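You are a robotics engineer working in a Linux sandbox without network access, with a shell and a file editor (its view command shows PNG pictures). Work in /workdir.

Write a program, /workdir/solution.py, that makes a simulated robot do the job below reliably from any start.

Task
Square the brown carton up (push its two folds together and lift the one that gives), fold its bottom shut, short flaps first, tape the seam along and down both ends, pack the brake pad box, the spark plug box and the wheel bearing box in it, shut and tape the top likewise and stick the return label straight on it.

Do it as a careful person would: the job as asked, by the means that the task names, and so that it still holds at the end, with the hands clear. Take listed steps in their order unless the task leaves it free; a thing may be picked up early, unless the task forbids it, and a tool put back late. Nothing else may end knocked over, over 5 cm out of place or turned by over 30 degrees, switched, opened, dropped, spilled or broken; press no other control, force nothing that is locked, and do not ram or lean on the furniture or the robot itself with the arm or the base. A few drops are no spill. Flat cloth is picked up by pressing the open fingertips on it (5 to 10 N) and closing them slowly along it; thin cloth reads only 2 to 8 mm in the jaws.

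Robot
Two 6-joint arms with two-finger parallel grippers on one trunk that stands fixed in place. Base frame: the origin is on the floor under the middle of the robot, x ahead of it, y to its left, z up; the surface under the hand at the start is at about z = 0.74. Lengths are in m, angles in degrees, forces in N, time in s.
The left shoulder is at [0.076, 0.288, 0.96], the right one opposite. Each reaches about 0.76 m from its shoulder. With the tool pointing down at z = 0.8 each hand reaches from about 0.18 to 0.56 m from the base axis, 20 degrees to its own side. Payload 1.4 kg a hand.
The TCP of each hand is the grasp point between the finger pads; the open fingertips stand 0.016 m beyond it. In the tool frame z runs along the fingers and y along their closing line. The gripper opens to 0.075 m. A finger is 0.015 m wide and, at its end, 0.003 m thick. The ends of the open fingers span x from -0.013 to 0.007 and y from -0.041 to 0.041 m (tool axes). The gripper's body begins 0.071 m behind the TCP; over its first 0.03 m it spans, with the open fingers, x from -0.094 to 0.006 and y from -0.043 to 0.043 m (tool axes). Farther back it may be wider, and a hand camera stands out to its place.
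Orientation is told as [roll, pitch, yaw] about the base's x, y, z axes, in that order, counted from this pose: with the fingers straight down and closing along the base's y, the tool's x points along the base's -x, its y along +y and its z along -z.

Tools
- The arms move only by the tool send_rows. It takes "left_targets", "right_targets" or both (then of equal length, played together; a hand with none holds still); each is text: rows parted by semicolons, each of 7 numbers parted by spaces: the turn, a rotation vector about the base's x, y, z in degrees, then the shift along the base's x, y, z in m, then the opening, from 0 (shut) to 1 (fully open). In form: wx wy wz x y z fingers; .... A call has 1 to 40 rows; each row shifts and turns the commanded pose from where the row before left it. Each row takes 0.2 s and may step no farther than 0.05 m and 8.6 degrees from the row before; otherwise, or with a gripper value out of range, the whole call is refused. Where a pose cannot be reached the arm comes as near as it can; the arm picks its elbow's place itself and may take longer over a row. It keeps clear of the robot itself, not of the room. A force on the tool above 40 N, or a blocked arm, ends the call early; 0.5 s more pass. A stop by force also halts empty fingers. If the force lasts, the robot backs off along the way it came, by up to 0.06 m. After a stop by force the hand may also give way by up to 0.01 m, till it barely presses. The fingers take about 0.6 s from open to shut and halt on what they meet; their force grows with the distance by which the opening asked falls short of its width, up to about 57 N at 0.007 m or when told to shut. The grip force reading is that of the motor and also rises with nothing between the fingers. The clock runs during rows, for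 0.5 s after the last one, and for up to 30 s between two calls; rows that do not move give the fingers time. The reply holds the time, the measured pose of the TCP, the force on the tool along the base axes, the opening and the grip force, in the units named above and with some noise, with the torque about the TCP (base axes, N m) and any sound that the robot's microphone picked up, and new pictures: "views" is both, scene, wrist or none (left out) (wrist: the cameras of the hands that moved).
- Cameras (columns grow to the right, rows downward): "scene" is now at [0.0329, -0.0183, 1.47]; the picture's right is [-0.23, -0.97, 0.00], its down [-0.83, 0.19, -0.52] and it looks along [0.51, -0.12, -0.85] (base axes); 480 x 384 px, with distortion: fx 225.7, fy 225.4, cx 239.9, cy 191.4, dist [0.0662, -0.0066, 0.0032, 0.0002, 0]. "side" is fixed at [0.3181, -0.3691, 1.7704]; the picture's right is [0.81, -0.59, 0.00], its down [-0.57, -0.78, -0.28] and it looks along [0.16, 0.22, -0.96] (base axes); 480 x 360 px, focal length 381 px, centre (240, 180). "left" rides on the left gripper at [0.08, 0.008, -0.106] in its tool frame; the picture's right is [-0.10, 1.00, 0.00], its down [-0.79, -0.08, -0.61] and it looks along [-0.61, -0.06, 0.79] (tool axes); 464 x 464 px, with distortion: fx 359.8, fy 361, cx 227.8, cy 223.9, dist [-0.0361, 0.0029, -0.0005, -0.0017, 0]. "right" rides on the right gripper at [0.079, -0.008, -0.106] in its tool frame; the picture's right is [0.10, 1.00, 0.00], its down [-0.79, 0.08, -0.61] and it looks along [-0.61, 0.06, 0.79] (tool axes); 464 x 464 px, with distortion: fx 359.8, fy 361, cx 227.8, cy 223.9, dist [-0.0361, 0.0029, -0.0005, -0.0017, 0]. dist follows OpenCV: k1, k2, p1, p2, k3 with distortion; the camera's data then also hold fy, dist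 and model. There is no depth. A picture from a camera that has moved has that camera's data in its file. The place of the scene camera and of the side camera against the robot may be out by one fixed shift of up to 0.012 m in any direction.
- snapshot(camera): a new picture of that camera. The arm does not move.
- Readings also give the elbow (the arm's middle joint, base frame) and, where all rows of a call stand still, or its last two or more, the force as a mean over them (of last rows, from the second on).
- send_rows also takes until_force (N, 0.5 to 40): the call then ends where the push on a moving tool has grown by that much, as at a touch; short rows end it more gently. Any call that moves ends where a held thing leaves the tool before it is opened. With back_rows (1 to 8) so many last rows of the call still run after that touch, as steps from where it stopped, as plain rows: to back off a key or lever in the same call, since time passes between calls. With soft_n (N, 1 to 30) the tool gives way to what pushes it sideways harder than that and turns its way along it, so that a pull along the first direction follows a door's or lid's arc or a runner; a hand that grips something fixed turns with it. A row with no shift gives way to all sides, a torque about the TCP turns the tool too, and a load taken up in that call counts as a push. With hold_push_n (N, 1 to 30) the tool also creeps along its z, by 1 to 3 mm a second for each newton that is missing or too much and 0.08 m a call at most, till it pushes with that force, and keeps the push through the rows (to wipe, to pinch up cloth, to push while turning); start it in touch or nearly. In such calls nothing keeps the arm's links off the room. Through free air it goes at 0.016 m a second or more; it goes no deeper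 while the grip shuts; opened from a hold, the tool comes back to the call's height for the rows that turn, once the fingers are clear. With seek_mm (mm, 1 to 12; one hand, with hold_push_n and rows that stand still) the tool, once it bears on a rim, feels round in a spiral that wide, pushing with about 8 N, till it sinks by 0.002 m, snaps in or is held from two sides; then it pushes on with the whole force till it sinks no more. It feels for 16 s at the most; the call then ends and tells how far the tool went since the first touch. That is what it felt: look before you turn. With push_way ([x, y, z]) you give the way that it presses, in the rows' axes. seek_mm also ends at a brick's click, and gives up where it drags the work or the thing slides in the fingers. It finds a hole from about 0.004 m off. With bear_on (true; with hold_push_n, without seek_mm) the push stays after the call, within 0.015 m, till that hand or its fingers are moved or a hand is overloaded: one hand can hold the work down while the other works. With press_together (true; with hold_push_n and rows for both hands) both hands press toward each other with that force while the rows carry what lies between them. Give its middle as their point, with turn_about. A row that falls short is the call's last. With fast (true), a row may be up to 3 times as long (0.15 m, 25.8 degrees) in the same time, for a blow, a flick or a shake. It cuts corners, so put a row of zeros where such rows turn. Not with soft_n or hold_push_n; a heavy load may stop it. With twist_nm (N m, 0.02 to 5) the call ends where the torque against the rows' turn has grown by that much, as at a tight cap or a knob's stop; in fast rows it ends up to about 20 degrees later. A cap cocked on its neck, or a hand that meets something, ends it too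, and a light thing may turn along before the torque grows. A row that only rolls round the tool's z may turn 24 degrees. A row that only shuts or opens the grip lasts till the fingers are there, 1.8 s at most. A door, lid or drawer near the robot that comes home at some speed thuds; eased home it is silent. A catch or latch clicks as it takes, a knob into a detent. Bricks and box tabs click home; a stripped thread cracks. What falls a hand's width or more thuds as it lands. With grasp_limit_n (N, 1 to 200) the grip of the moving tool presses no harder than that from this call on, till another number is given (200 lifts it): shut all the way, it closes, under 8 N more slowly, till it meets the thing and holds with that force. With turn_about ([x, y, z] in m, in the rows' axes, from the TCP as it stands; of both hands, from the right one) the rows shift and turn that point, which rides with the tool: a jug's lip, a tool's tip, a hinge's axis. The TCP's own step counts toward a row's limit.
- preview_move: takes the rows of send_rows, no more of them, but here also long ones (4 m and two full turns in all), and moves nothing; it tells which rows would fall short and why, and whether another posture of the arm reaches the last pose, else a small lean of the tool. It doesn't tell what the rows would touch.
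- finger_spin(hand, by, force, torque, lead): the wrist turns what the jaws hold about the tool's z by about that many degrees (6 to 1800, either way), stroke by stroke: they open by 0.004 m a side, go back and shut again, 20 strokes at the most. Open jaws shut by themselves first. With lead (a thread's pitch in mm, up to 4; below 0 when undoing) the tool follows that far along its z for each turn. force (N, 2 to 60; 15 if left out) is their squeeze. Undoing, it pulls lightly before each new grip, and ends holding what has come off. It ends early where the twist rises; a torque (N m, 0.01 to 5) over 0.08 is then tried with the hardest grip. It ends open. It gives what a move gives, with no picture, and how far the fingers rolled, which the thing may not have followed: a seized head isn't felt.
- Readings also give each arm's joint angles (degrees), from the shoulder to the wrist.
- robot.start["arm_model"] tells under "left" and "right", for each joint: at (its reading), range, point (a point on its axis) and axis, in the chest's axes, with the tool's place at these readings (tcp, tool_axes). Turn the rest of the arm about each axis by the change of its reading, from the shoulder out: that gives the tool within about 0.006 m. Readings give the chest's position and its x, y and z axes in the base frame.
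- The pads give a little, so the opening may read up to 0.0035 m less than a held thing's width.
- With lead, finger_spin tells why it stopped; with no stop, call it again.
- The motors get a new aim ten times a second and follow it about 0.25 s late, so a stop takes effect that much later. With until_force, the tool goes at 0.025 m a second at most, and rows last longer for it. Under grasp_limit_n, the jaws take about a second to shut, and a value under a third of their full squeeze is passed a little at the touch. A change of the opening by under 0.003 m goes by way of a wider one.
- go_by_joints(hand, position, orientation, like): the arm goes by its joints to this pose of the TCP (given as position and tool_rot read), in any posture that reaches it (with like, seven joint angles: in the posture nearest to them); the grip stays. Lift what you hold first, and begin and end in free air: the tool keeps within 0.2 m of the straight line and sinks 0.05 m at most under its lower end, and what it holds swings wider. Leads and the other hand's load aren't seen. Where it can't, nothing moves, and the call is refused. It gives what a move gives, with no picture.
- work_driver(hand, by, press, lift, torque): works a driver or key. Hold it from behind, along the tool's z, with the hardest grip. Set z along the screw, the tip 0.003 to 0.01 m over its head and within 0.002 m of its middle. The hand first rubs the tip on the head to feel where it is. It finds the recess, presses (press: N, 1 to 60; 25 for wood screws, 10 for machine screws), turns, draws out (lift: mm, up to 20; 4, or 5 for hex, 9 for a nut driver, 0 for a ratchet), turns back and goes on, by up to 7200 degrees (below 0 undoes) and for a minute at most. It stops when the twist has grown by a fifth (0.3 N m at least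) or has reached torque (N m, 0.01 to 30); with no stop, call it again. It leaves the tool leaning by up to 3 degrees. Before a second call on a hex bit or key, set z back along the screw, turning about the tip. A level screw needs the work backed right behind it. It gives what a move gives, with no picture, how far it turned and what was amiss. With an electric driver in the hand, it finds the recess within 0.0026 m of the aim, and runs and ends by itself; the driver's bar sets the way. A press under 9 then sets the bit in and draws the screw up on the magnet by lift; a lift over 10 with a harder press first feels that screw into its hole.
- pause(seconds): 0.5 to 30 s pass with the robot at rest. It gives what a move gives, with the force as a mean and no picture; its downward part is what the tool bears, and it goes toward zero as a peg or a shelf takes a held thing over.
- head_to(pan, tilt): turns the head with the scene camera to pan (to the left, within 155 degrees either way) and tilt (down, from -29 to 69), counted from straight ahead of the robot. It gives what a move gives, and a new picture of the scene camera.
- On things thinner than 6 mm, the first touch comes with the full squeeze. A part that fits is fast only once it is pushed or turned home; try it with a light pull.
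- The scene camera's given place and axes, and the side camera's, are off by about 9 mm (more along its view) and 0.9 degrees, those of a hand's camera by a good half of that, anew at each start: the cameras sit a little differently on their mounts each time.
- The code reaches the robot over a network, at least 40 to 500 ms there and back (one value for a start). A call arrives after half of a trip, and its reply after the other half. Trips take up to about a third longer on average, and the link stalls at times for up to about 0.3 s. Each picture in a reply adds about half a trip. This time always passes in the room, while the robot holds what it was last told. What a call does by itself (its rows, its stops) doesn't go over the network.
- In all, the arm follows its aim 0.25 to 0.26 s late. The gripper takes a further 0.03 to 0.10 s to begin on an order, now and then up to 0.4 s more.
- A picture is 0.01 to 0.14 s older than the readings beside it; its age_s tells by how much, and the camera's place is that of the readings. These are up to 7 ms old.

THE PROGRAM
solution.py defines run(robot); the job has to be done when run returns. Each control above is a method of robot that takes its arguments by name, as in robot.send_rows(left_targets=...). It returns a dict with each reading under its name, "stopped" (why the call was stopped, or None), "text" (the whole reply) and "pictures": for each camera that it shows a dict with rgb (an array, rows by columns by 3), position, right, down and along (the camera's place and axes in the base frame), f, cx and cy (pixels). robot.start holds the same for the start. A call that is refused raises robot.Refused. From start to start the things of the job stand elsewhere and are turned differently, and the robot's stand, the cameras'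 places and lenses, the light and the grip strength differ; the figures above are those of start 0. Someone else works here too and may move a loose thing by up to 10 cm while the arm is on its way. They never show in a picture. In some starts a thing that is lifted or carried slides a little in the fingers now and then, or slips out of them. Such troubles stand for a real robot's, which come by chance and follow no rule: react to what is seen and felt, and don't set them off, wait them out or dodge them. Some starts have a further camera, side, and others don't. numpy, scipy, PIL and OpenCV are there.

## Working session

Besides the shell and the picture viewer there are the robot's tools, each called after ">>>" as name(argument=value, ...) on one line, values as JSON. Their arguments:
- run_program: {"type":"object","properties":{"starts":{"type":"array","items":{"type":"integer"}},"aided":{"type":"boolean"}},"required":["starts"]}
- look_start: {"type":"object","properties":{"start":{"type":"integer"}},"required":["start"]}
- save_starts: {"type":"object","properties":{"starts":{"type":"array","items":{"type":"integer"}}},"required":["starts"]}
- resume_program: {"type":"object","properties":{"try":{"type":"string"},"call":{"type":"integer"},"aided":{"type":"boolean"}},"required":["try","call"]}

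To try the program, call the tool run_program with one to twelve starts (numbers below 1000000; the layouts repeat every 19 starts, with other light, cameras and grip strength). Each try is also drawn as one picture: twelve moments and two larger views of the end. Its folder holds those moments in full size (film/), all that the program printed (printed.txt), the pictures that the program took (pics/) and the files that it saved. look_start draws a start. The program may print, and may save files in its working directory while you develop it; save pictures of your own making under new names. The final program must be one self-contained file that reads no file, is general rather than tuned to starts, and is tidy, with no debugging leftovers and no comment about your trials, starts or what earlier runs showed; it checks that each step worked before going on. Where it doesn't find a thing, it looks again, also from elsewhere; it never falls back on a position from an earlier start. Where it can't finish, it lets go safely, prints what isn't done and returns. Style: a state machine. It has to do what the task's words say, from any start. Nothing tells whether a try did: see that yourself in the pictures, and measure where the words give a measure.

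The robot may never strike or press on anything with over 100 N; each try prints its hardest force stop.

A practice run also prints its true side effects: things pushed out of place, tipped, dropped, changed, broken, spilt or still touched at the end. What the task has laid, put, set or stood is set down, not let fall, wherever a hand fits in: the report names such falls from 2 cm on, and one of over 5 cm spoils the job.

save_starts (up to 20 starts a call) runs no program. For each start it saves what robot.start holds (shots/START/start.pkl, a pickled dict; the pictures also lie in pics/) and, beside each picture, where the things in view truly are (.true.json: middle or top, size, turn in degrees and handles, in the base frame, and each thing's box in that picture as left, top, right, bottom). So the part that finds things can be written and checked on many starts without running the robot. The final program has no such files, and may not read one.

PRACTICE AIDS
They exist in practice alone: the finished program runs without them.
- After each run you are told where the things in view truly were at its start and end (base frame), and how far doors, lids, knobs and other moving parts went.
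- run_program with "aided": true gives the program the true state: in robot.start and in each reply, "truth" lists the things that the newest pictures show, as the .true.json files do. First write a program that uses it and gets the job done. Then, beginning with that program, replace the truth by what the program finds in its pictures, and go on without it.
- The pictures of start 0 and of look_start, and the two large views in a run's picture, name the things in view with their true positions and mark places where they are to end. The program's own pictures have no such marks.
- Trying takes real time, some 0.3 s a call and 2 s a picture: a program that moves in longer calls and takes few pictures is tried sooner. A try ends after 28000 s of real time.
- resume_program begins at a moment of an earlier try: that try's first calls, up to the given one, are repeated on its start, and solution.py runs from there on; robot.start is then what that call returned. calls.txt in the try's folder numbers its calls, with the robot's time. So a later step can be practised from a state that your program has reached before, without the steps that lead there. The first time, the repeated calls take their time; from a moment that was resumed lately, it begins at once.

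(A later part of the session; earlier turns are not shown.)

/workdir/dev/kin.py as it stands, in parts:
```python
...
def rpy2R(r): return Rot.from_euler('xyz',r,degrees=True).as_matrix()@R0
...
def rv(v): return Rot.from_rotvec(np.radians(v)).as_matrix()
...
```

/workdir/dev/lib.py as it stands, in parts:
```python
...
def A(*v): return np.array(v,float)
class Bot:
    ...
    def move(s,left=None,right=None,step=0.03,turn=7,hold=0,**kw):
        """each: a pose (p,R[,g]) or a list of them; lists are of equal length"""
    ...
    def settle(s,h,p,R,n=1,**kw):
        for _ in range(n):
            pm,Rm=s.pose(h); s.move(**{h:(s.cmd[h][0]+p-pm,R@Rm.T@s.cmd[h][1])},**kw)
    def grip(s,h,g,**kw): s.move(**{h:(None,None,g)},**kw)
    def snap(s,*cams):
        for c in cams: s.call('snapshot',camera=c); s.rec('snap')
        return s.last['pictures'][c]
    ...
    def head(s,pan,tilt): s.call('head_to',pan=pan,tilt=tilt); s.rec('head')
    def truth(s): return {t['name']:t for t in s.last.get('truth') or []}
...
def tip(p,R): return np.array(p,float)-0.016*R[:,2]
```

```bash
cd /workdir; cat dev/kin.py dev/cam.py dev/lib.py; cat dev/mk.sh dev/rs.sh dev/dry.py dev/off.py dev/mont.py
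```

```text
import numpy as np, cv2, math
from scipy.spatial.transform import Rotation as Rot
R0=np.diag([-1.,1.,-1.])
def rpy2R(r): return Rot.from_euler('xyz',r,degrees=True).as_matrix()@R0
def R2rpy(R): return Rot.from_matrix(R@R0).as_euler('xyz',degrees=True)
def rv(v): return Rot.from_rotvec(np.radians(v)).as_matrix()
def unit(v): v=np.asarray(v,float); return v/np.linalg.norm(v)
def frame(z,x=None,y=None):
    z=unit(z)
    if x is not None:
        x=np.asarray(x,float); x=unit(x-z*(x@z)); y=np.cross(z,x)
    else:
        y=np.asarray(y,float); y=unit(y-z*(y@z)); x=np.cross(y,z)
    return np.column_stack([x,y,z])
def axrot(a,t):
    K=np.array([[0,-a[2],a[1]],[a[2],0,-a[0]],[-a[1],a[0],0]])
    return np.eye(3)+math.sin(t)*K+(1-math.cos(t))*K@K
class Kin:
    def __init__(s,m,chest=(0,0,0.96)):
        i=[0,1,3,4,5,6]
        s.at=np.array(m['at'])[i]; s.rng=np.array(m['range'])[i]
        s.pt=np.array(m['point'])[i]+chest; s.ax=np.array([unit(a) for a in np.array(m['axis'])[i]])
        s.tcp=np.array(m['tcp'])+chest
        u,_,vt=np.linalg.svd(np.array(m['tool_axes']).T); s.R=u@vt
    def fk(s,q,full=False):
        R=np.eye(3); t=np.zeros(3); P=[];A=[]
        for k in range(6):
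            P.append(R@s.pt[k]+t); A.append(R@s.ax[k])
            Q=axrot(s.ax[k],math.radians(q[k]-s.at[k]))
            t=t+R@(s.pt[k]-Q@s.pt[k]); R=R@Q
        p=R@s.tcp+t
        if full: return p,R@s.R,np.array(P),np.array(A)
        return p,R@s.R
    def ik(s,p,R,q0,it=60):
        q=np.array(q0,float)
        for _ in range(it):
            pp,RR,P,A=s.fk(q,True)
            e=np.r_[p-pp,0.2*Rot.from_matrix(R@RR.T).as_rotvec()]
            if e@e<1e-9: break
            J=np.vstack([np.cross(A,pp-P).T,0.2*A.T])
            dq=np.degrees(np.linalg.solve(J.T@J+1e-4*np.eye(6),J.T@e))
            dq*=min(1,25/np.abs(dq).max())
            q=np.clip(q+dq,s.rng[:,0],s.rng[:,1])
        return q,np.linalg.norm(e[:3]),np.degrees(np.linalg.norm(e[3:])/0.2)
ARM={'left': {'at': [35.11, 22.28, 0.0, 83.17, 74.2, 90.71, 34.28], 'range': [[-148.0, 173.0], [-88.0, 118.0], [0.0, 0.0], [2.0, 175.0], [-88.0, 88.0], [2.0, 178.0], [-118.0, 118.0]], 'point': [[0.06, 0.3, -0.0409], [0.0763, 0.2885, 0.0], [0.0763, 0.2885, 0.0], [0.1582, 0.2309, 0.2443], [0.3645, 0.0859, 0.2368], [0.3972, 0.0629, 0.1631], [0.3653, 0.0859, 0.1275]], 'axis': [[0.0, 0.0, -1.0], [0.5752, 0.818, 0.0], [0.0, 0.0, 0.0], [0.5752, 0.818, 0.0], [0.5752, 0.818, 0.0], [0.818, -0.5752, 0.006], [-0.012, -0.0068, 0.9999]], 'slides': [False, False, False, False, False, False, False], 'tcp': [0.3229, 0.0874, -0.004], 'tool_axes': [[-0.9998, 0.0145, -0.0119], [0.0144, 0.9999, 0.0069], [0.012, 0.0068, -0.9999]]}, 'right': {'at': [8.15, 2.92, 0.0, 107.4, 69.72, 90.65, 7.78], 'range': [[-148.0, 173.0], [-88.0, 118.0], [0.0, 0.0], [2.0, 175.0], [-88.0, 88.0], [2.0, 178.0], [-118.0, 118.0]], 'point': [[0.06, -0.3, -0.0409], [0.0798, -0.2971, 0.0], [0.0798, -0.2971, 0.0], [0.0931, -0.2952, 0.2637], [0.3412, -0.2597, 0.2348], [0.3802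, -0.2541, 0.1608], [0.3412, -0.2601, 0.1255]], 'axis': [[0.0, 0.0, 1.0], [-0.1417, 0.9899, 0.0], [0.0, 0.0, 0.0], [-0.1417, 0.9899, 0.0], [-0.1417, 0.9899, 0.0], [-0.9899, -0.1417, 0.0006], [0.001, -0.0113, -0.9999]], 'slides': [False, False, False, False, False, False, False], 'tcp': [0.2973, -0.2619, -0.0055], 'tool_axes': [[-1.0, -0.0064, -0.0009], [-0.0064, 0.9999, -0.0113], [0.001, -0.0113, -0.9999]]}}
class Cam:
    def __init__(s,p):
        s.rgb=p.get('rgb'); s.p=np.array(p['position'],float)
        u,_,vt=np.linalg.svd(np.array([p['right'],p['down'],p['along']],float)); s.R=u@vt
        s.f=np.array([p['f'],p.get('fy',p['f'])]); s.c=np.array([p['cx'],p['cy']]); s.k=np.array(p.get('dist',[0]*5),float)
    def proj(s,P):
        v=(np.asarray(P,float)-s.p)@s.R.T; z=np.maximum(v[...,2],1e-3); x=v[...,0]/z; y=v[...,1]/z; r=x*x+y*y; k=s.k
        d=1+k[0]*r+k[1]*r*r+k[4]*r**3
        return np.stack([x*d+2*k[2]*x*y+k[3]*(r+2*x*x),y*d+k[2]*(r+2*y*y)+2*k[3]*x*y],-1)*s.f+s.c
    def ray(s,uv):
        uv=np.asarray(uv,float); K=np.array([[s.f[0],0,s.c[0]],[0,s.f[1],s.c[1]],[0,0,1]])
        n=cv2.undistortPoints(uv.reshape(-1,1,2),K,s.k).reshape(-1,2)
        return (np.c_[n,np.ones(len(n))]@s.R).reshape(*uv.shape[:-1],3)
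    def hit(s,uv,z):
        d=s.ray(uv); return s.p+d*((z-s.p[2])/d[...,2:3])
    def plan(s,o,ex,ey,n,m):
        i,j=np.mgrid[0:n,0:m]; uv=s.proj(np.asarray(o)+i[...,None]*np.asarray(ex)+j[...,None]*np.asarray(ey)).astype(np.float32)
        return cv2.remap(s.rgb,uv[...,0],uv[...,1],cv2.INTER_CUBIC)
import pickle, sys
np.set_printoptions(precision=4,suppress=True,linewidth=200)
Z=np.array([0,0,1.]); X=np.array([1.,0,0]); Y=np.array([0,1.,0])
BASE={'left':np.array([0.06,0.3,0.96]),'right':np.array([0.06,-0.3,0.96])}
def A(*v): return np.array(v,float)
class Bot:
    def __init__(s,robot,state=None):
        s.robot=robot; s.r=robot.start; s.log=[]; s.n=0
        s.kin={h:Kin(ARM[h]) for h in BASE}
        s.cmd={h:s.pose(h) for h in BASE}; s.g={h:1.0 for h in BASE}
        if state:
            s.cmd={h:(np.array(state[h][0]),rpy2R(state[h][1])) for h in BASE}; s.g={h:state[h][2] for h in BASE}; s.n=state['n']
    def state(s):
        d={h:([round(float(v),5) for v in s.cmd[h][0]],[round(float(v),3) for v in R2rpy(s.cmd[h][1])],s.g[h]) for h in BASE}; d['n']=s.n
        return d
    def pose(s,h): return np.array(s.r[h+'_position']),rpy2R(s.r[h+'_tool_rot'])
    def q(s,h): return np.array(s.r[h+'_joint angles'])[[0,1,3,4,5,6]]
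    def F(s,h): return np.array(s.r[h+'_ft_force'])
    def call(s,name,**k):
        r=getattr(s.robot,name)(**k); s.n+=1
        if 'left_position' in r: s.r=r
        s.last=r
        return r
    def rec(s,name):
        s.log.append(dict(n=s.n,name=name,state=s.state(),r={k:v for k,v in {**s.r,**s.last}.items() if k!='pictures'},pics={c:{a:b for a,b in p.items() if a!='rgb'} for c,p in s.last['pictures'].items()}))
        pickle.dump(s.log,open('log.pkl','wb'))
        for c,p in s.last['pictures'].items(): cv2.imwrite('c%03d_%s.png'%(s.n,c),np.ascontiguousarray(p['rgb'][:,:,::-1]))
    def show(s,hs):
        o='#%d t%.0f'%(s.n,s.r['t'])
        for h in hs:
            p,R=s.pose(h); o+=' %s p%s e%s %s F%s o%.4f g%.0f'%(h[0],np.round(p,3),np.round((p-s.cmd[h][0])*1000).astype(int),np.round(np.degrees(Rot.from_matrix(R@s.cmd[h][1].T).as_rotvec())).astype(int),np.round(s.F(h)).astype(int),s.r[h+'_opening'],s.r[h+'_gripper_force'])
        ex={k:v for k,v in s.r.items() if 'joints allow' not in k and not k.startswith(('left_','right_','chest','head')) and k not in('t','text','pictures','truth') and v}
        print(o.replace('  ',' ').replace('[ ','['),*[str(v)[:110] for k,v in ex.items() if not k.startswith('stopped in')])
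    def move(s,left=None,right=None,step=0.03,turn=7,hold=0,**kw):
        """each: a pose (p,R[,g]) or a list of them; lists are of equal length"""
        W={h:([w] if isinstance(w,tuple) else list(w)) for h,w in(('left',left),('right',right)) if w is not None}
        rows={h:[] for h in W}; cur={h:s.cmd[h] for h in W}; g=dict(s.g)
        for i in range(max(map(len,W.values()))):
            D={};n=1
            for h in W:
                w=W[h][min(i,len(W[h])-1)]
                p=cur[h][0] if w[0] is None else np.array(w[0],float); R=cur[h][1] if w[1] is None else w[1]
                D[h]=(np.degrees(Rot.from_matrix(R@cur[h][1].T).as_rotvec()),p-cur[h][0]); cur[h]=(p,R)
                if len(w)>2: g[h]=w[2]
                n=max(n,int(np.ceil(max(np.linalg.norm(D[h][0])/turn,np.linalg.norm(D[h][1])/step))))
            for h in W: rows[h]+=[np.r_[D[h][0]/n,D[h][1]/n,g[h]]]*n
        for h in W: rows[h]+=[np.r_[np.zeros(6),g[h]]]*hold
        N=len(rows[h]); views=kw.pop('views','none')
        for a in range(0,N,40):
            r=s.call('send_rows',**{h+'_targets':';'.join(' '.join('%.5f'%v for v in x) for x in rows[h][a:a+40]) for h in W},views=views if a+40>=N else 'none',**kw)
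            bad=r['stopped'] or any('out of reach' in k for k in r)
            for h in W:
                for x in rows[h][a:a+40]: s.cmd[h]=(s.cmd[h][0]+x[3:6],rv(x[:3])@s.cmd[h][1]); s.g[h]=float(x[6])
            s.show(W)
            if bad or 'hold_push_n' in kw or 'soft_n' in kw:
                for h in W: s.cmd[h]=s.pose(h)
            s.rec('move')
            if bad: return False
        return True
    def jump(s,h,p,R,like=None):
        k={} if like is None else dict(like=[*like[:2],0,*like[2:]])
        s.call('go_by_joints',hand=h,position=[float(v) for v in p],orientation=[float(v) for v in R2rpy(R)],**k); s.cmd[h]=(np.array(p,float),R); s.show([h]); s.rec('jump')
    def settle(s,h,p,R,n=1,**kw):
        for _ in range(n):
            pm,Rm=s.pose(h); s.move(**{h:(s.cmd[h][0]+p-pm,R@Rm.T@s.cmd[h][1])},**kw)
    def grip(s,h,g,**kw): s.move(**{h:(None,None,g)},**kw)
    def snap(s,*cams):
        for c in cams: s.call('snapshot',camera=c); s.rec('snap')
        return s.last['pictures'][c]
    def pause(s,t): s.call('pause',seconds=t); s.rec('pause')
    def head(s,pan,tilt): s.call('head_to',pan=pan,tilt=tilt); s.rec('head')
    def truth(s): return {t['name']:t for t in s.last.get('truth') or []}
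    def carton(s,gun=False):
        T=s.truth(); o=[]
        for n,t in T.items():
            if 'now' in t: (o.append('%s %.1f'%(''.join(w[0] for w in n.split()[2:]),t['now'])) if abs(t['now'])>0.5 and 'back wall' not in n else 0)
            elif n=='brown carton' or (gun and 'gun' in n) or (('tape' in n or 'strip' in n) and 'gun' not in n): o.append('%s c%s yaw%s tilt%s'%(n.split()[-1],t.get('centre'),t.get('yaw'),t.get('tilt')))
        print('   T:',', '.join(o))
def radial(h,p,tilt,spin=0):
    """tool leaning outward from the arm's base by tilt; spin about the tool's z"""
    a=math.degrees(math.atan2(p[1]-BASE[h][1],p[0]-BASE[h][0]))
    return rv([0,0,a])@rpy2R([0,-tilt,0])@rv([0,0,spin])
KQ=np.array([80,80,80,12,12,12.])
def loaded(b,h,p,R,F,at=None):
    """command that makes the tool at (p,R) push with F at the point at"""
    k=b.kin[h]; q=k.ik(p,R,b.q(h))[0]; _,_,P,Ax=k.fk(q,True)
    at=p+0.016*R[:,2] if at is None else at
    tau=np.cross(Ax,at-P)@np.array(F,float)
    return k.fk(q+np.degrees(tau/KQ))
def tip(p,R): return np.array(p,float)-0.016*R[:,2]
#!/bin/bash
cd /workdir; cat dev/kin.py dev/cam.py dev/lib.py "$@" > solution.py; python3 -c "import ast;ast.parse(open('solution.py').read())"
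#!/bin/bash
# rs.sh try call files...
cd /workdir; python3 dev/st.py $1 $2 > /tmp/st.py; t=$1; c=$2; shift 2; dev/mk.sh /tmp/st.py "$@"; python3 dev/dry.py $t $c 2>&1 | grep -E "BAD|Error|line"
import sys,pickle,os,numpy as np
os.makedirs('/tmp/dry',exist_ok=True); src=open('/workdir/solution.py').read(); os.chdir('/tmp/dry')
G={}; exec(src,G); Kin,rv,R2rpy,rpy2R,ARM=[G[k] for k in('Kin','rv','R2rpy','rpy2R','ARM')]
G['Bot'].show=lambda s,h:None
class Fake:
    class Refused(Exception): pass
    def __init__(s,a):
        if a[0].isdigit() and len(a)==1: s.start=pickle.load(open(f'/workdir/shots/{a[0]}/start.pkl','rb'))
        else:
            import glob
            L=pickle.load(open(glob.glob(f'/workdir/runs/{a[0]}_*/log.pkl')[0],'rb')); e=[e for e in L if e['n']==int(a[1])][0]; s.start=dict(e['r'],pictures={})
        s.k={h:Kin(ARM[h]) for h in ARM}; s.r=dict(s.start); s.n=0
        s.c={h:(np.array(s.r[h+'_position']),rpy2R(s.r[h+'_tool_rot'])) for h in ARM}
        s.q={h:np.array(s.r[h+'_joint angles'])[[0,1,3,4,5,6]] for h in ARM}
    def out(s,cam=None):
        s.n+=1
        for h in ARM:
            s.r[h+'_position']=list(s.c[h][0]); s.r[h+'_tool_rot']=list(R2rpy(s.c[h][1])); s.r[h+'_joint angles']=[*s.q[h][:2],0,*s.q[h][2:]]
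        s.r['pictures']={cam:dict(rgb=np.zeros((8,8,3),np.uint8))} if cam else {}; s.r['stopped']=None
        return dict(s.r)
    def send_rows(s,**k):
        for h in ARM:
            if h+'_targets' in k:
                bad=[]
                for i,row in enumerate(k[h+'_targets'].split(';')):
                    x=np.array(row.split(),float); s.c[h]=(s.c[h][0]+x[3:6],rv(x[:3])@s.c[h][1])
                    s.q[h],a,b=s.k[h].ik(*s.c[h],s.q[h])
                    if a>0.001 or b>0.5: bad.append((i,round(a,3),round(b),s.q[h].round()))
                print(s.n+1,h,s.c[h][0].round(3),s.q[h].round(),'BAD %d %s'%(len(bad),max(bad,key=lambda b:b[1]+b[2]/300)) if bad else '')
        return s.out()
    def go_by_joints(s,hand,position,orientation,like=None):
        s.c[hand]=(np.array(position),rpy2R(orientation)); q0=s.q[hand] if like is None else np.array(like)[[0,1,3,4,5,6]]
        s.q[hand],a,b=s.k[hand].ik(*s.c[hand],q0); print(s.n+1,'jump',hand,s.q[hand].round(),'BAD %.3f %.0f'%(a,b) if a>.001 or b>.5 else '')
        return s.out()
    def snapshot(s,camera): return s.out(camera)
    def pause(s,seconds): return s.out()
    def head_to(s,pan,tilt): return s.out('scene')
G['run'](Fake(sys.argv[1:]))
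import pickle,glob,json
exec(open('/workdir/dev/kin.py').read()); exec(open('/workdir/dev/cam.py').read())
np.set_printoptions(precision=4,suppress=True,linewidth=200)
def shot(i,c): return Cam(pickle.load(open(f'/workdir/shots/{i}/start.pkl','rb'))['pictures'][c])
def rundir(t): return glob.glob(f'/workdir/runs/{int(t):03d}_*')[0]
def entry(t,n): return [e for e in pickle.load(open(rundir(t)+'/log.pkl','rb')) if e['n']==n][0]
def pic(t,n,c): return Cam(dict(entry(t,n)['pics'][c],rgb=cv2.imread(rundir(t)+'/c%03d_%s.png'%(n,c))[:,:,::-1].copy()))
def save(ims,cols=9,name='a'):
    h=max(m.shape[0] for m in ims); w=max(m.shape[1] for m in ims); cols=min(cols,len(ims)); W=np.zeros((h*((len(ims)+cols-1)//cols),w*cols,3),np.uint8)
    for i,m in enumerate(ims): W[i//cols*h:i//cols*h+m.shape[0],i%cols*w:i%cols*w+m.shape[1]]=m
    cv2.imwrite(f'/workdir/v/{name}.png',W[:,:,::-1])
import sys,glob,os
from PIL import Image,ImageDraw
# usage: mont.py cols scale [crop=l,t,r,b] [rot] files...
a=sys.argv[1:]; cols=int(a[0]); sc=float(a[1]); crop=None; rot=False; fs=[]
for x in a[2:]:
    if x.startswith('crop='): crop=tuple(map(int,x[5:].split(',')))
    elif x=='rot': rot=True
    else: fs.append(x)
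ims=[]
for f in fs:
    m=Image.open(f).convert('RGB')
    if rot and ('left' in f or 'right' in f): m=m.rotate(180)
    if crop: m=m.crop(crop)
    m=m.resize((int(m.width*sc),int(m.height*sc)),Image.LANCZOS)
    ImageDraw.Draw(m).text((3,3),os.path.basename(f)[:-4],fill=(255,255,0)); ims.append(m)
w=max(m.width for m in ims); h=max(m.height for m in ims)
W=Image.new('RGB',(w*min(cols,len(ims)),h*((len(ims)+cols-1)//cols)))
for i,m in enumerate(ims): W.paste(m,((i%cols)*w,(i//cols)*h))
W.save('/workdir/v/a.png'); print(W.size)
```

```bash
cd /workdir; cat dev/x4.py; cat dev/x3.py; cat shots/14/pics/*scene*.true.json | head -150
```

```text
def run(robot):
    b=Bot(robot,STATE); b.show=lambda h:None
    def T(tag):
        t=b.truth(); c=t.get('brown carton',{}); w=t.get('brown carton left wall',t.get('brown carton right wall',{}))
        print(b.n,tag,'Fl',b.F('left').round(),'Fr',b.F('right').round(),'p',b.r['right_position'],c.get('centre'),c.get('yaw'),c.get('tilt'),w.get('now'),b.r['stopped'] or '')
    def go(th,tau,rl,rr=None,rad=0.16):
        t=math.radians(th); Rl=rpy2R([rl,-10,0]); Rr=rpy2R([rr or 14+min(th-25,60)*0.3,-10,0])
        pl=tip(A(0.455,0.057,0.738),Rl); pr=tip(A(0.455,-0.19-rad*math.cos(t),0.738+rad*math.sin(t)),Rr)
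        d=A(0,0.24+0.17*math.cos(t),-0.17*math.sin(t)); L=np.linalg.norm(d); F=d/L*tau*L/(0.24*0.17*math.sin(t))
        return dict(left=loaded(b,'left',pl,Rl,(0,-F[1]*0.8,-5)),right=loaded(b,'right',pr,Rr,F))
    for th,tau,rl in[(100,.4,-55),(110,.4,-60),(120,.4,-62)]:
        b.move(**go(th,tau,rl,25,0.15),step=0.012,turn=3,hold=2,views='scene'); T('%d'%th)
    p,R=b.cmd['left']; b.move(left=(p+A(-0.03,0.12,0.06),R),views='scene'); T('left away')
    for th in (130,140,150,140,130,120,110,100,90,80,70):
        b.move(right=go(th,0.2 if th>=130 else 0.0,-60,25,0.15)['right'],step=0.012,turn=3,hold=2,views='scene'); T('%d'%th)
    b.pause(10); b.snap('side'); T('free')
def run(robot):
    b=Bot(robot); b.show=lambda h:None
    def T(tag):
        t=b.truth(); c=t.get('brown carton',{}); w=t.get('brown carton left wall',t.get('brown carton right wall',{}))
        print(tag,'Fl',b.F('left').round(),'Fr',b.F('right').round(),'roll',b.r['left_tool_rot'][0],b.r['right_tool_rot'][0],'z',b.r['left_position'][2],b.r['right_position'][2],c.get('centre'),c.get('tilt'),w.get('now'),b.r['stopped'] or '')
    b.move(left=(A(0.44,0.1,0.9),rpy2R([0,-10,0]),0),right=(A(0.44,-0.39,0.9),rpy2R([0,-10,0]),0))
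    for rl,rr,side in[(-14,14,'r'),(-14,14,'l')]:
        Rl=rpy2R([rl,-10,0]); Rr=rpy2R([rr,-10,0])
        b.snap('side'); t=b.truth(); c=t['brown carton left wall']['centre']; yl=c[1]+0.085; yr=yl-0.41
        if t['brown carton left wall']['now']>5: break
        pl=tip(A(c[0]-0.005,yl+0.02,0.738),Rl); pr=tip(A(c[0]-0.005,yr-0.02,0.738),Rr)
        b.move(left=[(pl+0.06*Z,Rl),loaded(b,'left',pl,Rl,(0,0,-4))],right=[(pr+0.06*Z,Rr),loaded(b,'right',pr,Rr,(0,0,-3))],step=0.015)
        pl=pl-0.02*Y; pr=pr+0.02*Y
        print('variant',rl,rr,side,b.n)
        for F,dz in[(8,-0.01),(20,-0.01),(20,0.015),(20,0.025),(20,0.035),(20,0.05),(20,0.07)]:
            b.move(left=loaded(b,'left',pl+dz*Z*(side=='l'),Rl,(0,-F,-5*(side!='l'))),right=loaded(b,'right',pr+dz*Z*(side=='r'),Rr,(0,F,-5*(side!='r'))),step=0.005,turn=3,hold=2,views='wrist' if dz>0 else 'none')
            if dz>0:T('  %d %.3f'%(F,dz))
        b.snap('side'); t=b.truth()
        if t['brown carton left wall']['now']>5: break
        b.move(left=[(pl,Rl),(pl+0.02*Y,Rl),(pl+0.02*Y+0.08*Z,Rl)],right=[(pr,Rr),(pr-0.02*Y,Rr),(pr-0.02*Y+0.08*Z,Rr)],step=0.015)
    print(b.state())
{"time_s": 0.0, "things": [{"name": "brown carton", "centre": [0.46, -0.06, 0.742], "size": [0.24, 0.101, 0.004], "yaw": -90.0, "tilt": 0, "foot_top_z": [0.74, 0.743]}, {"name": "brake pad box", "centre": [0.321, 0.267, 0.757], "size": [0.105, 0.054, 0.034], "yaw": -93.0, "tilt": 0, "foot_top_z": [0.74, 0.774], "box": [156, 215, 191, 236]}, {"name": "brown carton inside", "top": [0.415, -0.06, 0.828], "size": [0.228, 0.158], "yaw": -90.0}, {"name": "spark plug box", "centre": [0.365, 0.119, 0.753], "size": [0.09, 0.048, 0.026], "yaw": -65.0, "tilt": 0, "foot_top_z": [0.74, 0.766], "box": [203, 207, 230, 228]}, {"name": "wheel bearing box",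 "centre": [0.545, 0.323, 0.752], "size": [0.054, 0.054, 0.024], "yaw": 61.0, "tilt": 0, "foot_top_z": [0.74, 0.764]}, {"name": "return label", "centre": [0.585, 0.19, 0.815], "size": [0.076, 0.114, 0.0], "yaw": -90.0, "tilt": 0, "foot_top_z": [0.814, 0.816], "box": [196, 150, 215, 172]}, {"name": "brown carton front bottom flap", "centre": [0.366, -0.06, 0.742], "handles": [[0.331, -0.021, 0.742]], "moves": "turns", "axis": [0.0, 1.0, 0.0], "pivot": [0.409, -0.06, 0.742], "now": 0.0, "shut_open": [90.0, 0.0], "box": [232, 211, 296, 234]}, {"name": "brown carton left bottom flap", "centre": [0.37, -0.025, 0.749], "handles": [[0.335, -0.052, 0.75]], "moves": "turns", "axis": [0.0, -1.0, 0.03], "pivot": [0.413, -0.025, 0.749], "now": 0.0, "shut_open": [90.0, 0.0], "box": [232, 208, 277, 231]}, {"name": "brown carton back bottom flap", "centre": [0.366, -0.23, 0.752], "handles": [[0.331, -0.269, 0.752]], "moves": "turns", "axis": [0.0, -1.0, 0.0], "pivot": [0.409, -0.23, 0.752], "now": 0.0, "shut_open": [90.0, 0.0], "box": [278, 211, 346, 237]}, {"name": "brown carton left wall", "centre": [0.46, -0.025, 0.749], "moves": "turns", "axis": [-1.0, 0.0, 0.0], "pivot": [0.46, -0.11, 0.75], "now": 2.0, "shut_open": [90.0, 0.0], "box": [233, 188, 277, 210]}, {"name": "brown carton back wall", "centre": [0.46, -0.23, 0.752], "moves": "turns", "axis": [-1.0, 0.0, 0.0], "pivot": [0.46, -0.35, 0.75], "now": 178.0, "shut_open": [90.0, 0.0], "box": [277, 190, 342, 215]}, {"name": "brown carton left top flap", "centre": [0.55, -0.025, 0.749], "handles": [[0.585, -0.025, 0.749]], "moves": "turns", "axis": [0.0, 1.0, -0.03], "pivot": [0.507, -0.025, 0.749], "now": 0.0, "shut_open": [90.0, 0.0], "box": [236, 171, 273, 188]}, {"name": "brown carton front top flap", "centre": [0.554, -0.06, 0.742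], "handles": [[0.589, -0.06, 0.742]], "moves": "turns", "axis": [0.0, -1.0, 0.0], "pivot": [0.511, -0.06, 0.742], "now": 0.0, "shut_open": [90.0, 0.0]}, {"name": "label feeder", "centre": [0.611, 0.19, 0.777], "size": [0.12, 0.118, 0.075], "yaw": -90.0, "tilt": 0, "foot_top_z": [0.74, 0.815], "box": [191, 145, 223, 177]}, {"name": "brown carton back top flap", "centre": [0.554, -0.23, 0.752], "handles": [[0.589, -0.23, 0.752]], "moves": "turns", "axis": [0.0, 1.0, 0.0], "pivot": [0.511, -0.23, 0.752], "now": 0.0, "shut_open": [90.0, 0.0], "box": [311, 173, 337, 191]}]}
```

View /workdir/runs/012_start14/film.png

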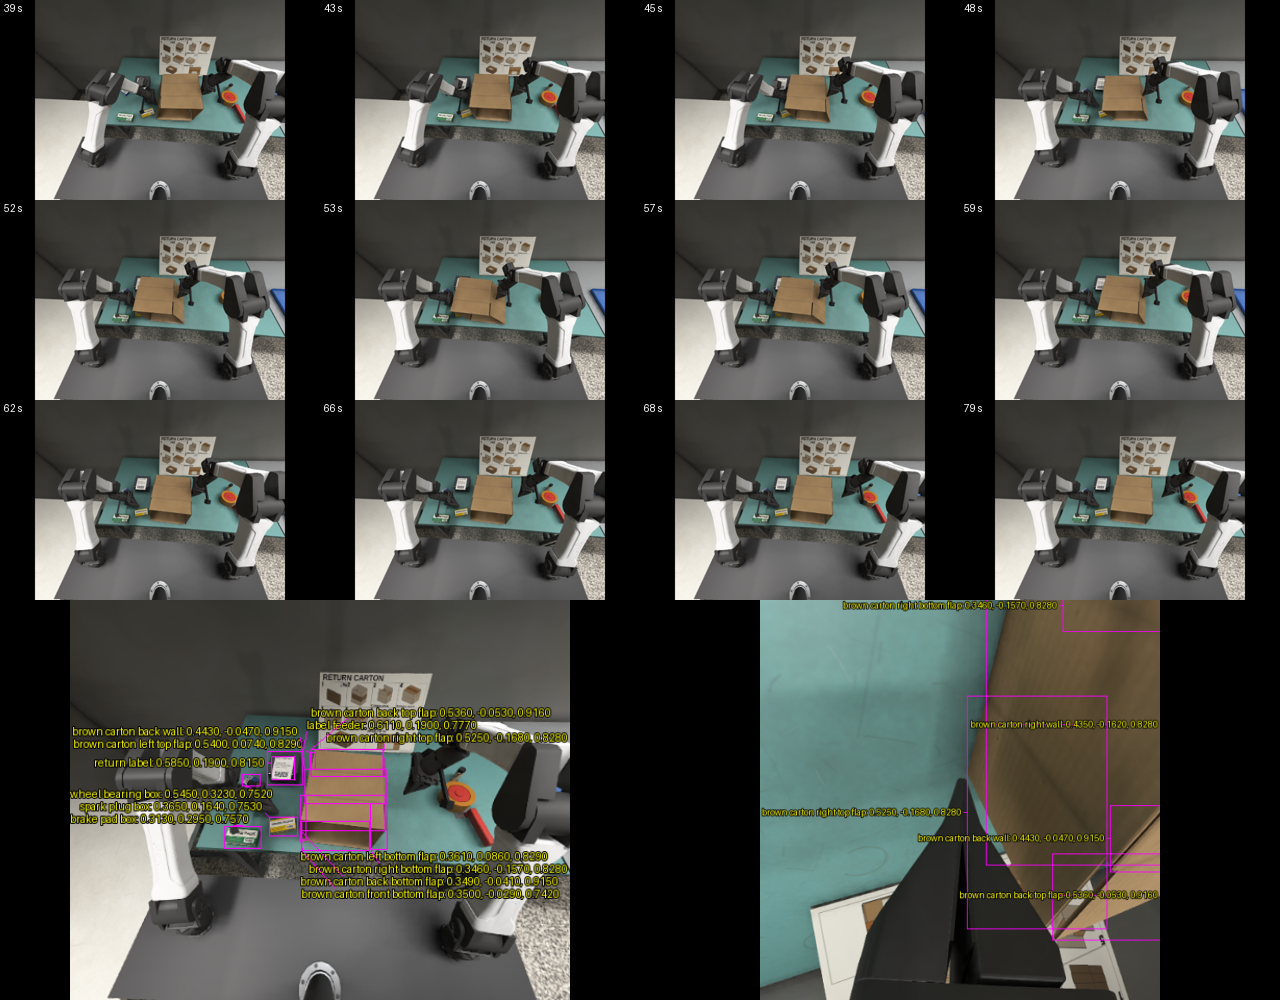

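```bash
cd /workdir; python3 - <<'E'
import json,glob
for i in (14,3):
  for f in glob.glob(f'shots/{i}/pics/*.true.json'):
    for t in json.load(open(f))['things']:
        if 'tape' in t['name']: print(i,f.split('/')[-1],t)
E
ls runs/007_start3 runs/006_start3 runs/005_start3 | head -80; cat dev/x1.py; cat dev/x2.py
```

```text
3 000_side.true.json {'name': 'red tape gun', 'centre': [0.484, -0.631, 0.769], 'size': [0.307, 0.125, 0.058], 'yaw': 10.0, 'tilt': 0, 'foot_top_z': [0.74, 0.798], 'handles': [[0.395, -0.664, 0.769]], 'box': [464, 115, 480, 177]}
3 000_scene.true.json {'name': 'red tape gun', 'centre': [0.484, -0.631, 0.769], 'size': [0.307, 0.125, 0.058], 'yaw': 10.0, 'tilt': 0, 'foot_top_z': [0.74, 0.798], 'handles': [[0.395, -0.664, 0.769]], 'box': [338, 183, 364, 218]}
3 000_right.true.json {'name': 'red tape gun', 'centre': [0.484, -0.631, 0.769], 'size': [0.307, 0.125, 0.058], 'yaw': 10.0, 'tilt': 0, 'foot_top_z': [0.74, 0.798], 'handles': [[0.395, -0.664, 0.769]]}
3 000_left.true.json {'name': 'red tape gun', 'centre': [0.484, -0.631, 0.769], 'size': [0.307, 0.125, 0.058], 'yaw': 10.0, 'tilt': 0, 'foot_top_z': [0.74, 0.798], 'handles': [[0.395, -0.664, 0.769]]}
runs/005_start3:
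c011_left.png
c011_right.png
c012_right.png
c013_right.png
c013_scene.png
c014_right.png
c014_scene.png
c015_right.png
c015_scene.png
c016_right.png
c016_scene.png
c017_side.png
c018_left.png
calls.txt
film
film.png
log.pkl
pics
printed.txt
solution.py

runs/006_start3:
c013_left.png
c013_right.png
c015_left.png
c015_right.png
c017_left.png
c017_right.png
c018_side.png
calls.txt
film
film.png
log.pkl
pics
printed.txt
solution.py

runs/007_start3:
c013_left.png
c013_right.png
c015_left.png
c015_right.png
c017_left.png
c017_right.png
c018_side.png
calls.txt
film
film.png
log.pkl
pics
printed.txt
solution.py
def run(robot):
    b=Bot(robot)
    # gun head close-ups
    for p,t,sp in [((0.60,-0.60,0.83),35,0),((0.63,-0.63,0.82),45,30),((0.60,-0.55,0.80),40,60),((0.58,-0.68,0.81),40,-50),((0.66,-0.66,0.86),50,0)]:
        p=A(*p); R=radial('right',p,t,sp)
        b.move(right=[(A(*b.cmd['right'][0][:2],0.9),None),(A(*p[:2],0.9),R),(p,R)],views='wrist')
    b.move(right=(A(0.5,-0.5,0.93),radial('right',A(0.5,-0.5,0),30)))
    # look at the right gripper with the left camera
    pr=A(0.40,-0.12,0.95)
    b.jump('right',pr,rpy2R([0,0,0]))
    cam=lambda look: frame(rv([0,0,0])@look,x=-Z)
    R=frame([0.1,-1,-0.55],x=-Z); b.jump('left',A(0.38,0.12,0.98),R); b.snap('left')
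    b.move(right=(pr,rpy2R([0,0,90]))); b.snap('left')
    b.move(right=(pr,rpy2R([0,0,90]),0)); b.snap('left','right')
    b.move(right=(pr,rpy2R([0,0,0]),0)); b.snap('left')
    b.move(right=(pr,rpy2R([0,0,-70]),1)); b.snap('left')
    print(b.state())
def run(robot):
    b=Bot(robot)
    # gun head close-ups
    for p,t,sp in [((0.57,-0.60,0.83),40,0),((0.60,-0.63,0.83),48,30),((0.58,-0.55,0.81),40,60),((0.56,-0.68,0.82),42,-50)]:
        p=A(*p); R=radial('right',p,t,sp)
        b.move(right=[(A(*b.cmd['right'][0][:2],0.88),None),(A(*p[:2],0.88),R),(p,R)],views='wrist')
    Rl=rpy2R([-30,-15,0]); Rr=rpy2R([30,-25,0])
    tip=lambda p,R: p-0.016*R[:,2]
    pl=A(0.46,-0.075,0.74); pr=A(0.46,-0.515,0.74)
    b.move(right=(A(0.5,-0.6,0.9),None))
    b.move(left=[(A(0.42,0.1,0.95),Rl,0),(tip(pl+0.05*Z,Rl),Rl)],right=[(A(0.45,-0.52,0.9),Rr,0),(tip(pr+0.05*Z,Rr),Rr)],views='both')
    b.move(left=(tip(pl-0.03*Z,Rl),Rl),until_force=8,step=0.005); print(b.r['text'].split('left_position')[0],b.r['stopped'])
    b.move(right=(tip(pr-0.03*Z,Rr),Rr),until_force=8,step=0.005,views='both'); b.snap('left','side')
    print(b.state())
```

```bash
cd /workdir; python3 dev/mont.py 2 1.3 rot runs/005_start3/c01[3-6]_right.png; cp v/a.png v/b.png; python3 - <<'E'
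import json,glob
for i in range(19):
  g=None
  for f in glob.glob(f'shots/{i}/pics/*.true.json'):
    for t in json.load(open(f))['things']:
        if 'tape' in t['name']: g=t
  print(i,g and (g['centre'],g['yaw']))
E
```

```text
(1206, 1206)
0 None
1 None
2 None
3 ([0.484, -0.631, 0.769], 10.0)
4 None
5 None
6 None
7 ([0.484, -0.561, 0.769], -15.0)
8 None
9 None
10 None
11 None
12 None
13 None
14 None
15 None
16 None
17 None
18 None
```

View /workdir/v/b.png

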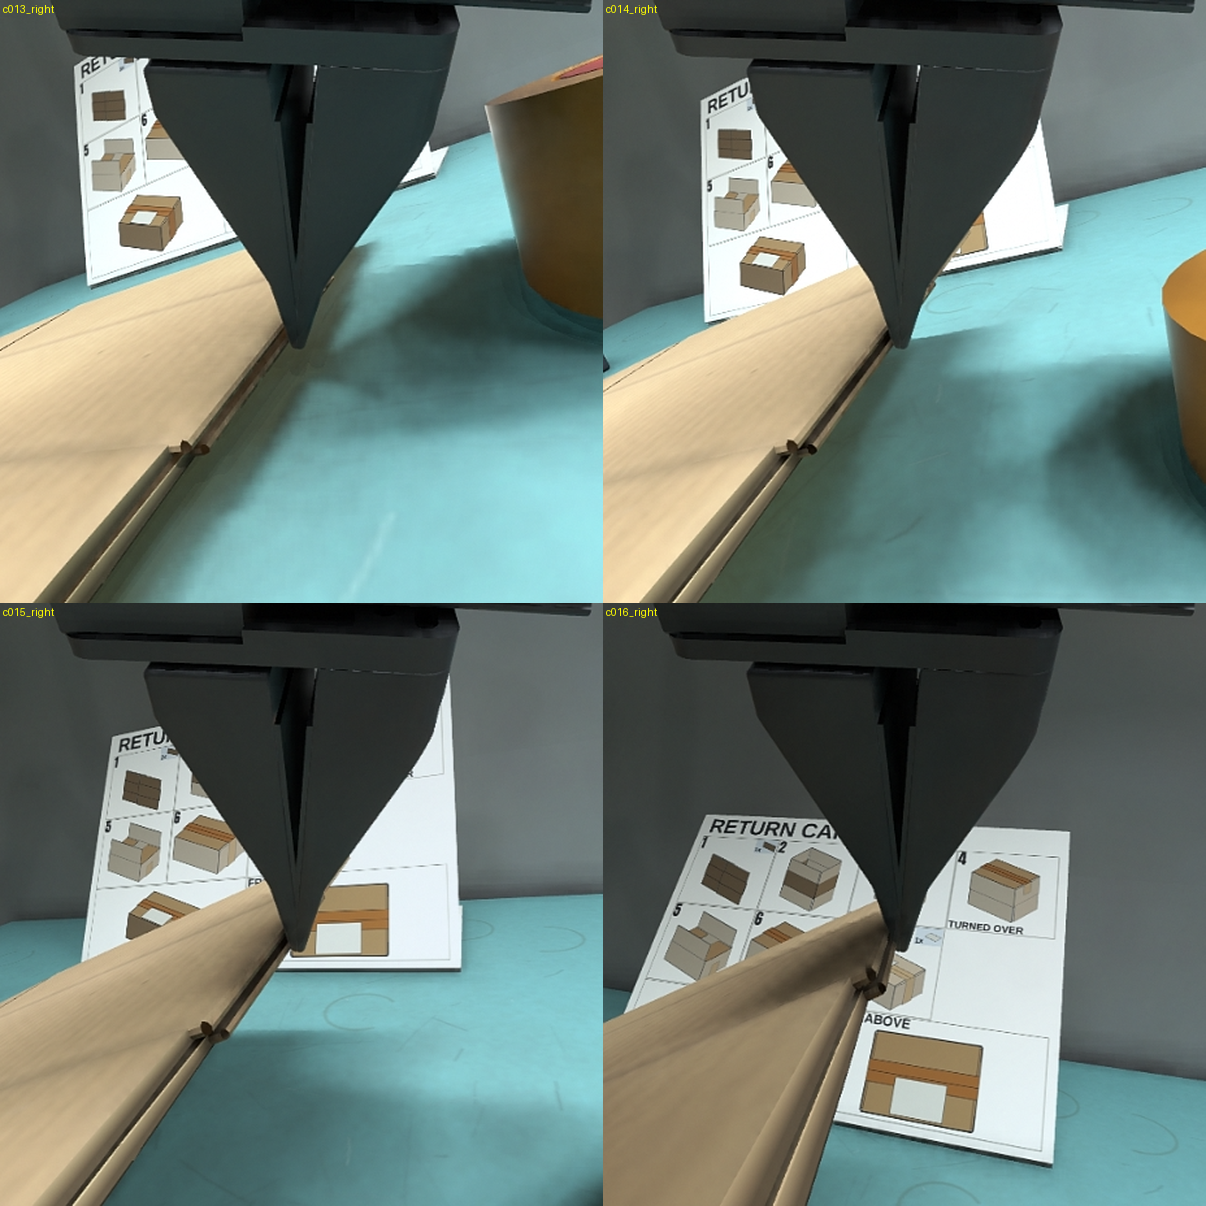

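```bash
cd /workdir; cat > dev/gun.py <<'E'
ROLLER=A(0.105,-0.058,0)
def gunframe(t):
    G=rv([0,0,t['yaw']]); return A(*t['centre'])-G@A(-0.0365,-0.0085,0),G
def gun_R(T,al):
    a=math.radians(al); u=-Z*math.cos(a)-T*math.sin(a); w=np.cross(Z,T); return np.column_stack([u,np.cross(w,u),w])
def gun_tool(roller,T,al,ug,pitch,dw=0):
    G=gun_R(T,al); return roller+G@(A(ug,-0.0255,dw)-ROLLER),G@rpy2R([0,-pitch,0])
def raw(b,*keys):
    for n,t in b.truth().items():
        if any(k in n for k in keys): print('   ',{k:v for k,v in t.items() if k not in('box','size','foot_top_z')})
E
cat > dev/x5.py <<'E'
def run(robot):
    b=Bot(robot)
    b.move(right=(A(0.2,-0.35,1.0),rpy2R([0,0,0])),left=(A(0.35,0.1,0.95),rpy2R([0,-15,-60])))
    b.head(-45,55); raw(b,'tape')
    t=b.truth().get('red tape gun',dict(centre=[.48,-.5,.769],yaw=0))
    o,G=gunframe(t); ug=-0.10; pitch=25
    p=o+G@A(ug,-0.0255,-0.003); R=G@rpy2R([0,-pitch,0])
    b.move(right=[(p+0.13*Z,R),(p+0.05*Z,R)],views='wrist')
    b.move(right=(p,R),step=0.015); b.settle('right',p,R,views='wrist')
    b.grip('right',0,views='wrist'); raw(b,'tape')
    b.move(right=(p+0.1*Z,R),step=0.015,views='both'); raw(b,'tape')
    b.move(right=(p+0.2*Z,R))
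    b.move(right=gun_tool(A(0.48,-0.33,0.83),Y,0,ug,pitch),views='both',step=0.02,turn=6); raw(b,'tape')
    b.move(left=(tip(A(0.46,0.0,0.80),rpy2R([0,-25,-80])),rpy2R([0,-25,-80])),views='wrist')
    b.snap('side')
E
dev/mk.sh dev/gun.py dev/x5.py; python3 dev/dry.py 14
```

```text
1 left [0.35 0.1  0.95] [ 35.  14.  95.  58.  84. -25.] 
1 right [ 0.2  -0.35  1.  ] [-15. -18. 115.  83.  90. -15.] 
3 right [ 0.416 -0.517  0.816] [-34.  30. 106.  23.  76. -31.] 
4 right [ 0.416 -0.517  0.766] [-34.  36. 109.  13.  76. -31.] 
5 right [ 0.416 -0.517  0.766] [-34.  36. 109.  13.  76. -31.] 
6 right [ 0.416 -0.517  0.766] [-34.  36. 109.  13.  76. -31.] 
7 right [ 0.416 -0.517  0.866] [-34.  25. 101.  33.  76. -31.] 
8 right [ 0.416 -0.517  0.966] [-34.  21.  84.  54.  76. -31.] 
9 right [ 0.48  -0.363  1.035] [ -10.  -11.  149.  -22.   81. -118.] BAD 12 (30, np.float64(0.051), 66, array([ -10.,  -11.,  149.,  -22.,   81., -118.]))
10 left [0.459 0.007 0.814] [ 34.  47.  76.  39.  72. -43.] 
```

>>> run_program(starts=[14], aided=true)

```text
start 14: the program ran to its end; ended at 23 s after 11 calls; force stops 0; side effects: rt gun is still touched; picture: runs/013_start14/film.png
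truly, at the start (base frame, m): brown carton middle [0.46, -0.06, 0.742], turned -90.0 degrees; brake pad box middle [0.321, 0.267, 0.757], turned -93.0 degrees; brown carton inside top [0.415, -0.06, 0.828], turned -90.0 degrees; spark plug box middle [0.365, 0.119, 0.753], turned -65.0 degrees; wheel bearing box middle [0.545, 0.323, 0.752], turned 61.0 degrees; return label middle [0.585, 0.19, 0.815], turned -90.0 degrees; brown carton front bottom flap middle [0.366, -0.06, 0.742], turned to 0.0 degrees (shut 90.0, open 0.0); brown carton left bottom flap middle [0.37, -0.025, 0.749], turned to 0.0 degrees (shut 90.0, open 0.0); brown carton back bottom flap middle [0.366, -0.23, 0.752], turned to 0.0 degrees (shut 90.0, open 0.0); brown carton left wall middle [0.46, -0.025, 0.749], turned to 2.0 degrees (shut 90.0, open 0.0); brown carton back wall middle [0.46, -0.23, 0.752], turned to 178.0 degrees (shut 90.0, open 0.0); brown carton left top flap middle [0.55, -0.025, 0.749], turned to 0.0 degrees (shut 90.0, open 0.0); brown carton front top flap middle [0.554, -0.06, 0.742], turned to 0.0 degrees (shut 90.0, open 0.0); label feeder middle [0.611, 0.19, 0.777], turned -90.0 degrees; brown carton back top flap middle [0.554, -0.23, 0.752], turned to 0.0 degrees (shut 90.0, open 0.0)
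truly, at the end (base frame, m): brake pad box middle [0.321, 0.267, 0.757], turned -93.0 degrees; brown carton inside top [0.415, -0.06, 0.828], turned -90.0 degrees; spark plug box middle [0.365, 0.119, 0.753], turned -65.0 degrees; wheel bearing box middle [0.545, 0.323, 0.752], turned 61.0 degrees; return label middle [0.585, 0.19, 0.815], turned -90.0 degrees; brown carton left wall middle [0.46, -0.025, 0.749], turned to 2.0 degrees (shut 90.0, open 0.0); red tape gun middle [0.446, -0.388, 0.911], turned 68.0 degrees; brown carton left bottom flap middle [0.37, -0.025, 0.749], turned to 0.0 degrees (shut 90.0, open 0.0); brown carton left top flap middle [0.55, -0.025, 0.749], turned to 0.0 degrees (shut 90.0, open 0.0); brown carton front bottom flap middle [0.366, -0.06, 0.742], turned to 0.0 degrees (shut 90.0, open 0.0); brown carton front top flap middle [0.554, -0.06, 0.742], turned to 0.0 degrees (shut 90.0, open 0.0); brown carton back wall middle [0.46, -0.23, 0.752], turned to 178.0 degrees (shut 90.0, open 0.0); label feeder middle [0.611, 0.19, 0.777], turned -90.0 degrees; brown carton back bottom flap middle [0.366, -0.23, 0.752], turned to 0.0 degrees (shut 90.0, open 0.0); brown carton back top flap middle [0.554, -0.23, 0.752], turned to 0.0 degrees (shut 90.0, open 0.0); brown carton right bottom flap middle [0.37, -0.265, 0.745], turned to -0.0 degrees (shut 90.0, open 0.0)
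truly, parts that move: brown carton front bottom flap turns from 90 (shut) to 0 (open) degrees: 0 at the start, 0 to 0 on the way, 0 at the end; brown carton left bottom flap turns from 90 (shut) to 0 (open) degrees: 0 at the start, 0 to 0 on the way, 0 at the end; brown carton back bottom flap turns from 90 (shut) to 0 (open) degrees: 0 at the start, 0 to 0 on the way, 0 at the end; brown carton left wall turns from 90 (shut) to 0 (open) degrees: 2 at the start, 2 to 2 on the way, 2 at the end; brown carton back wall turns from 90 (shut) to 0 (open) degrees: 178 at the start, 178 to 178 on the way, 178 at the end; brown carton left top flap turns from 90 (shut) to 0 (open) degrees: 0 at the start, 0 to 0 on the way, 0 at the end; brown carton front top flap turns from 90 (shut) to 0 (open) degrees: 0 at the start, 0 to 0 on the way, 0 at the end; brown carton back top flap turns from 90 (shut) to 0 (open) degrees: 0 at the start, 0 to 0 on the way, 0 at the end
#1 t3 l p[0.344 0.106 0.95 ] e[-6 6 1] [1 1 2] F[-3 2 -1] o0.0750 g0 r p[0.205 -0.35  1.001] e[5 0 1] [-1 0 -2] F[1 -1 0] o0.0750 g0
    {'name': 'red tape gun', 'centre': [0.484, -0.481, 0.769], 'yaw': 10.0, 'tilt': 0, 'handles': [[0.395, -0.514, 0.769]]}
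#3 t8 r p[0.421 -0.506 0.822] e[-3 3 6] [0 1 0] F[1 0 0] o0.0750 g0
#4 t10 r p[0.426 -0.509 0.774] e[2 0 8] [0 0 0] F[0 0 1] o0.0750 g0
#5 t10 r p[0.426 -0.51  0.766] e[3 -1 9] [-1 0 0] F[0 0 2] o0.0750 g0
#6 t12 r p[0.427 -0.511 0.766] e[4 -2 8] [-1 0 0] F[0 0 2] o0.0218 g51
    {'name': 'red tape gun', 'centre': [0.484, -0.479, 0.769], 'yaw': 9.0, 'tilt': 0, 'handles': [[0.394, -0.51, 0.769]]}
#7 t14 r p[0.406 -0.5  0.836] e[-18  9 -30] [2 5 0] F[0 1 -6] o0.0218 g51
    {'name': 'red tape gun', 'centre': [0.46, -0.469, 0.814], 'yaw': 9.0, 'tilt': 15, 'handles': [[0.373, -0.5, 0.836]]}
#8 t16 r p[0.418 -0.508 0.938] e[-6  1 -28] [1 4 0] F[1 0 -4] o0.0218 g51
#9 t20 r p[0.445 -0.417 0.974] e[-35 -55 -61] [47 12 -51] F[2 0 -3] o0.0218 g51 row 19 (row 19: joint 6 at its end (1 is at the shoulder); short by 0.005 m and 6.0 degrees)
    {'name': 'red tape gun', 'centre': [0.446, -0.388, 0.911], 'yaw': 68.0, 'tilt': 66, 'handles': [[0.436, -0.441, 0.99]]}
#10 t23 l p[0.452 0.009 0.818] e[-7 3 3] [1 1 1] F[-3 2 1] o0.0750 g0
```

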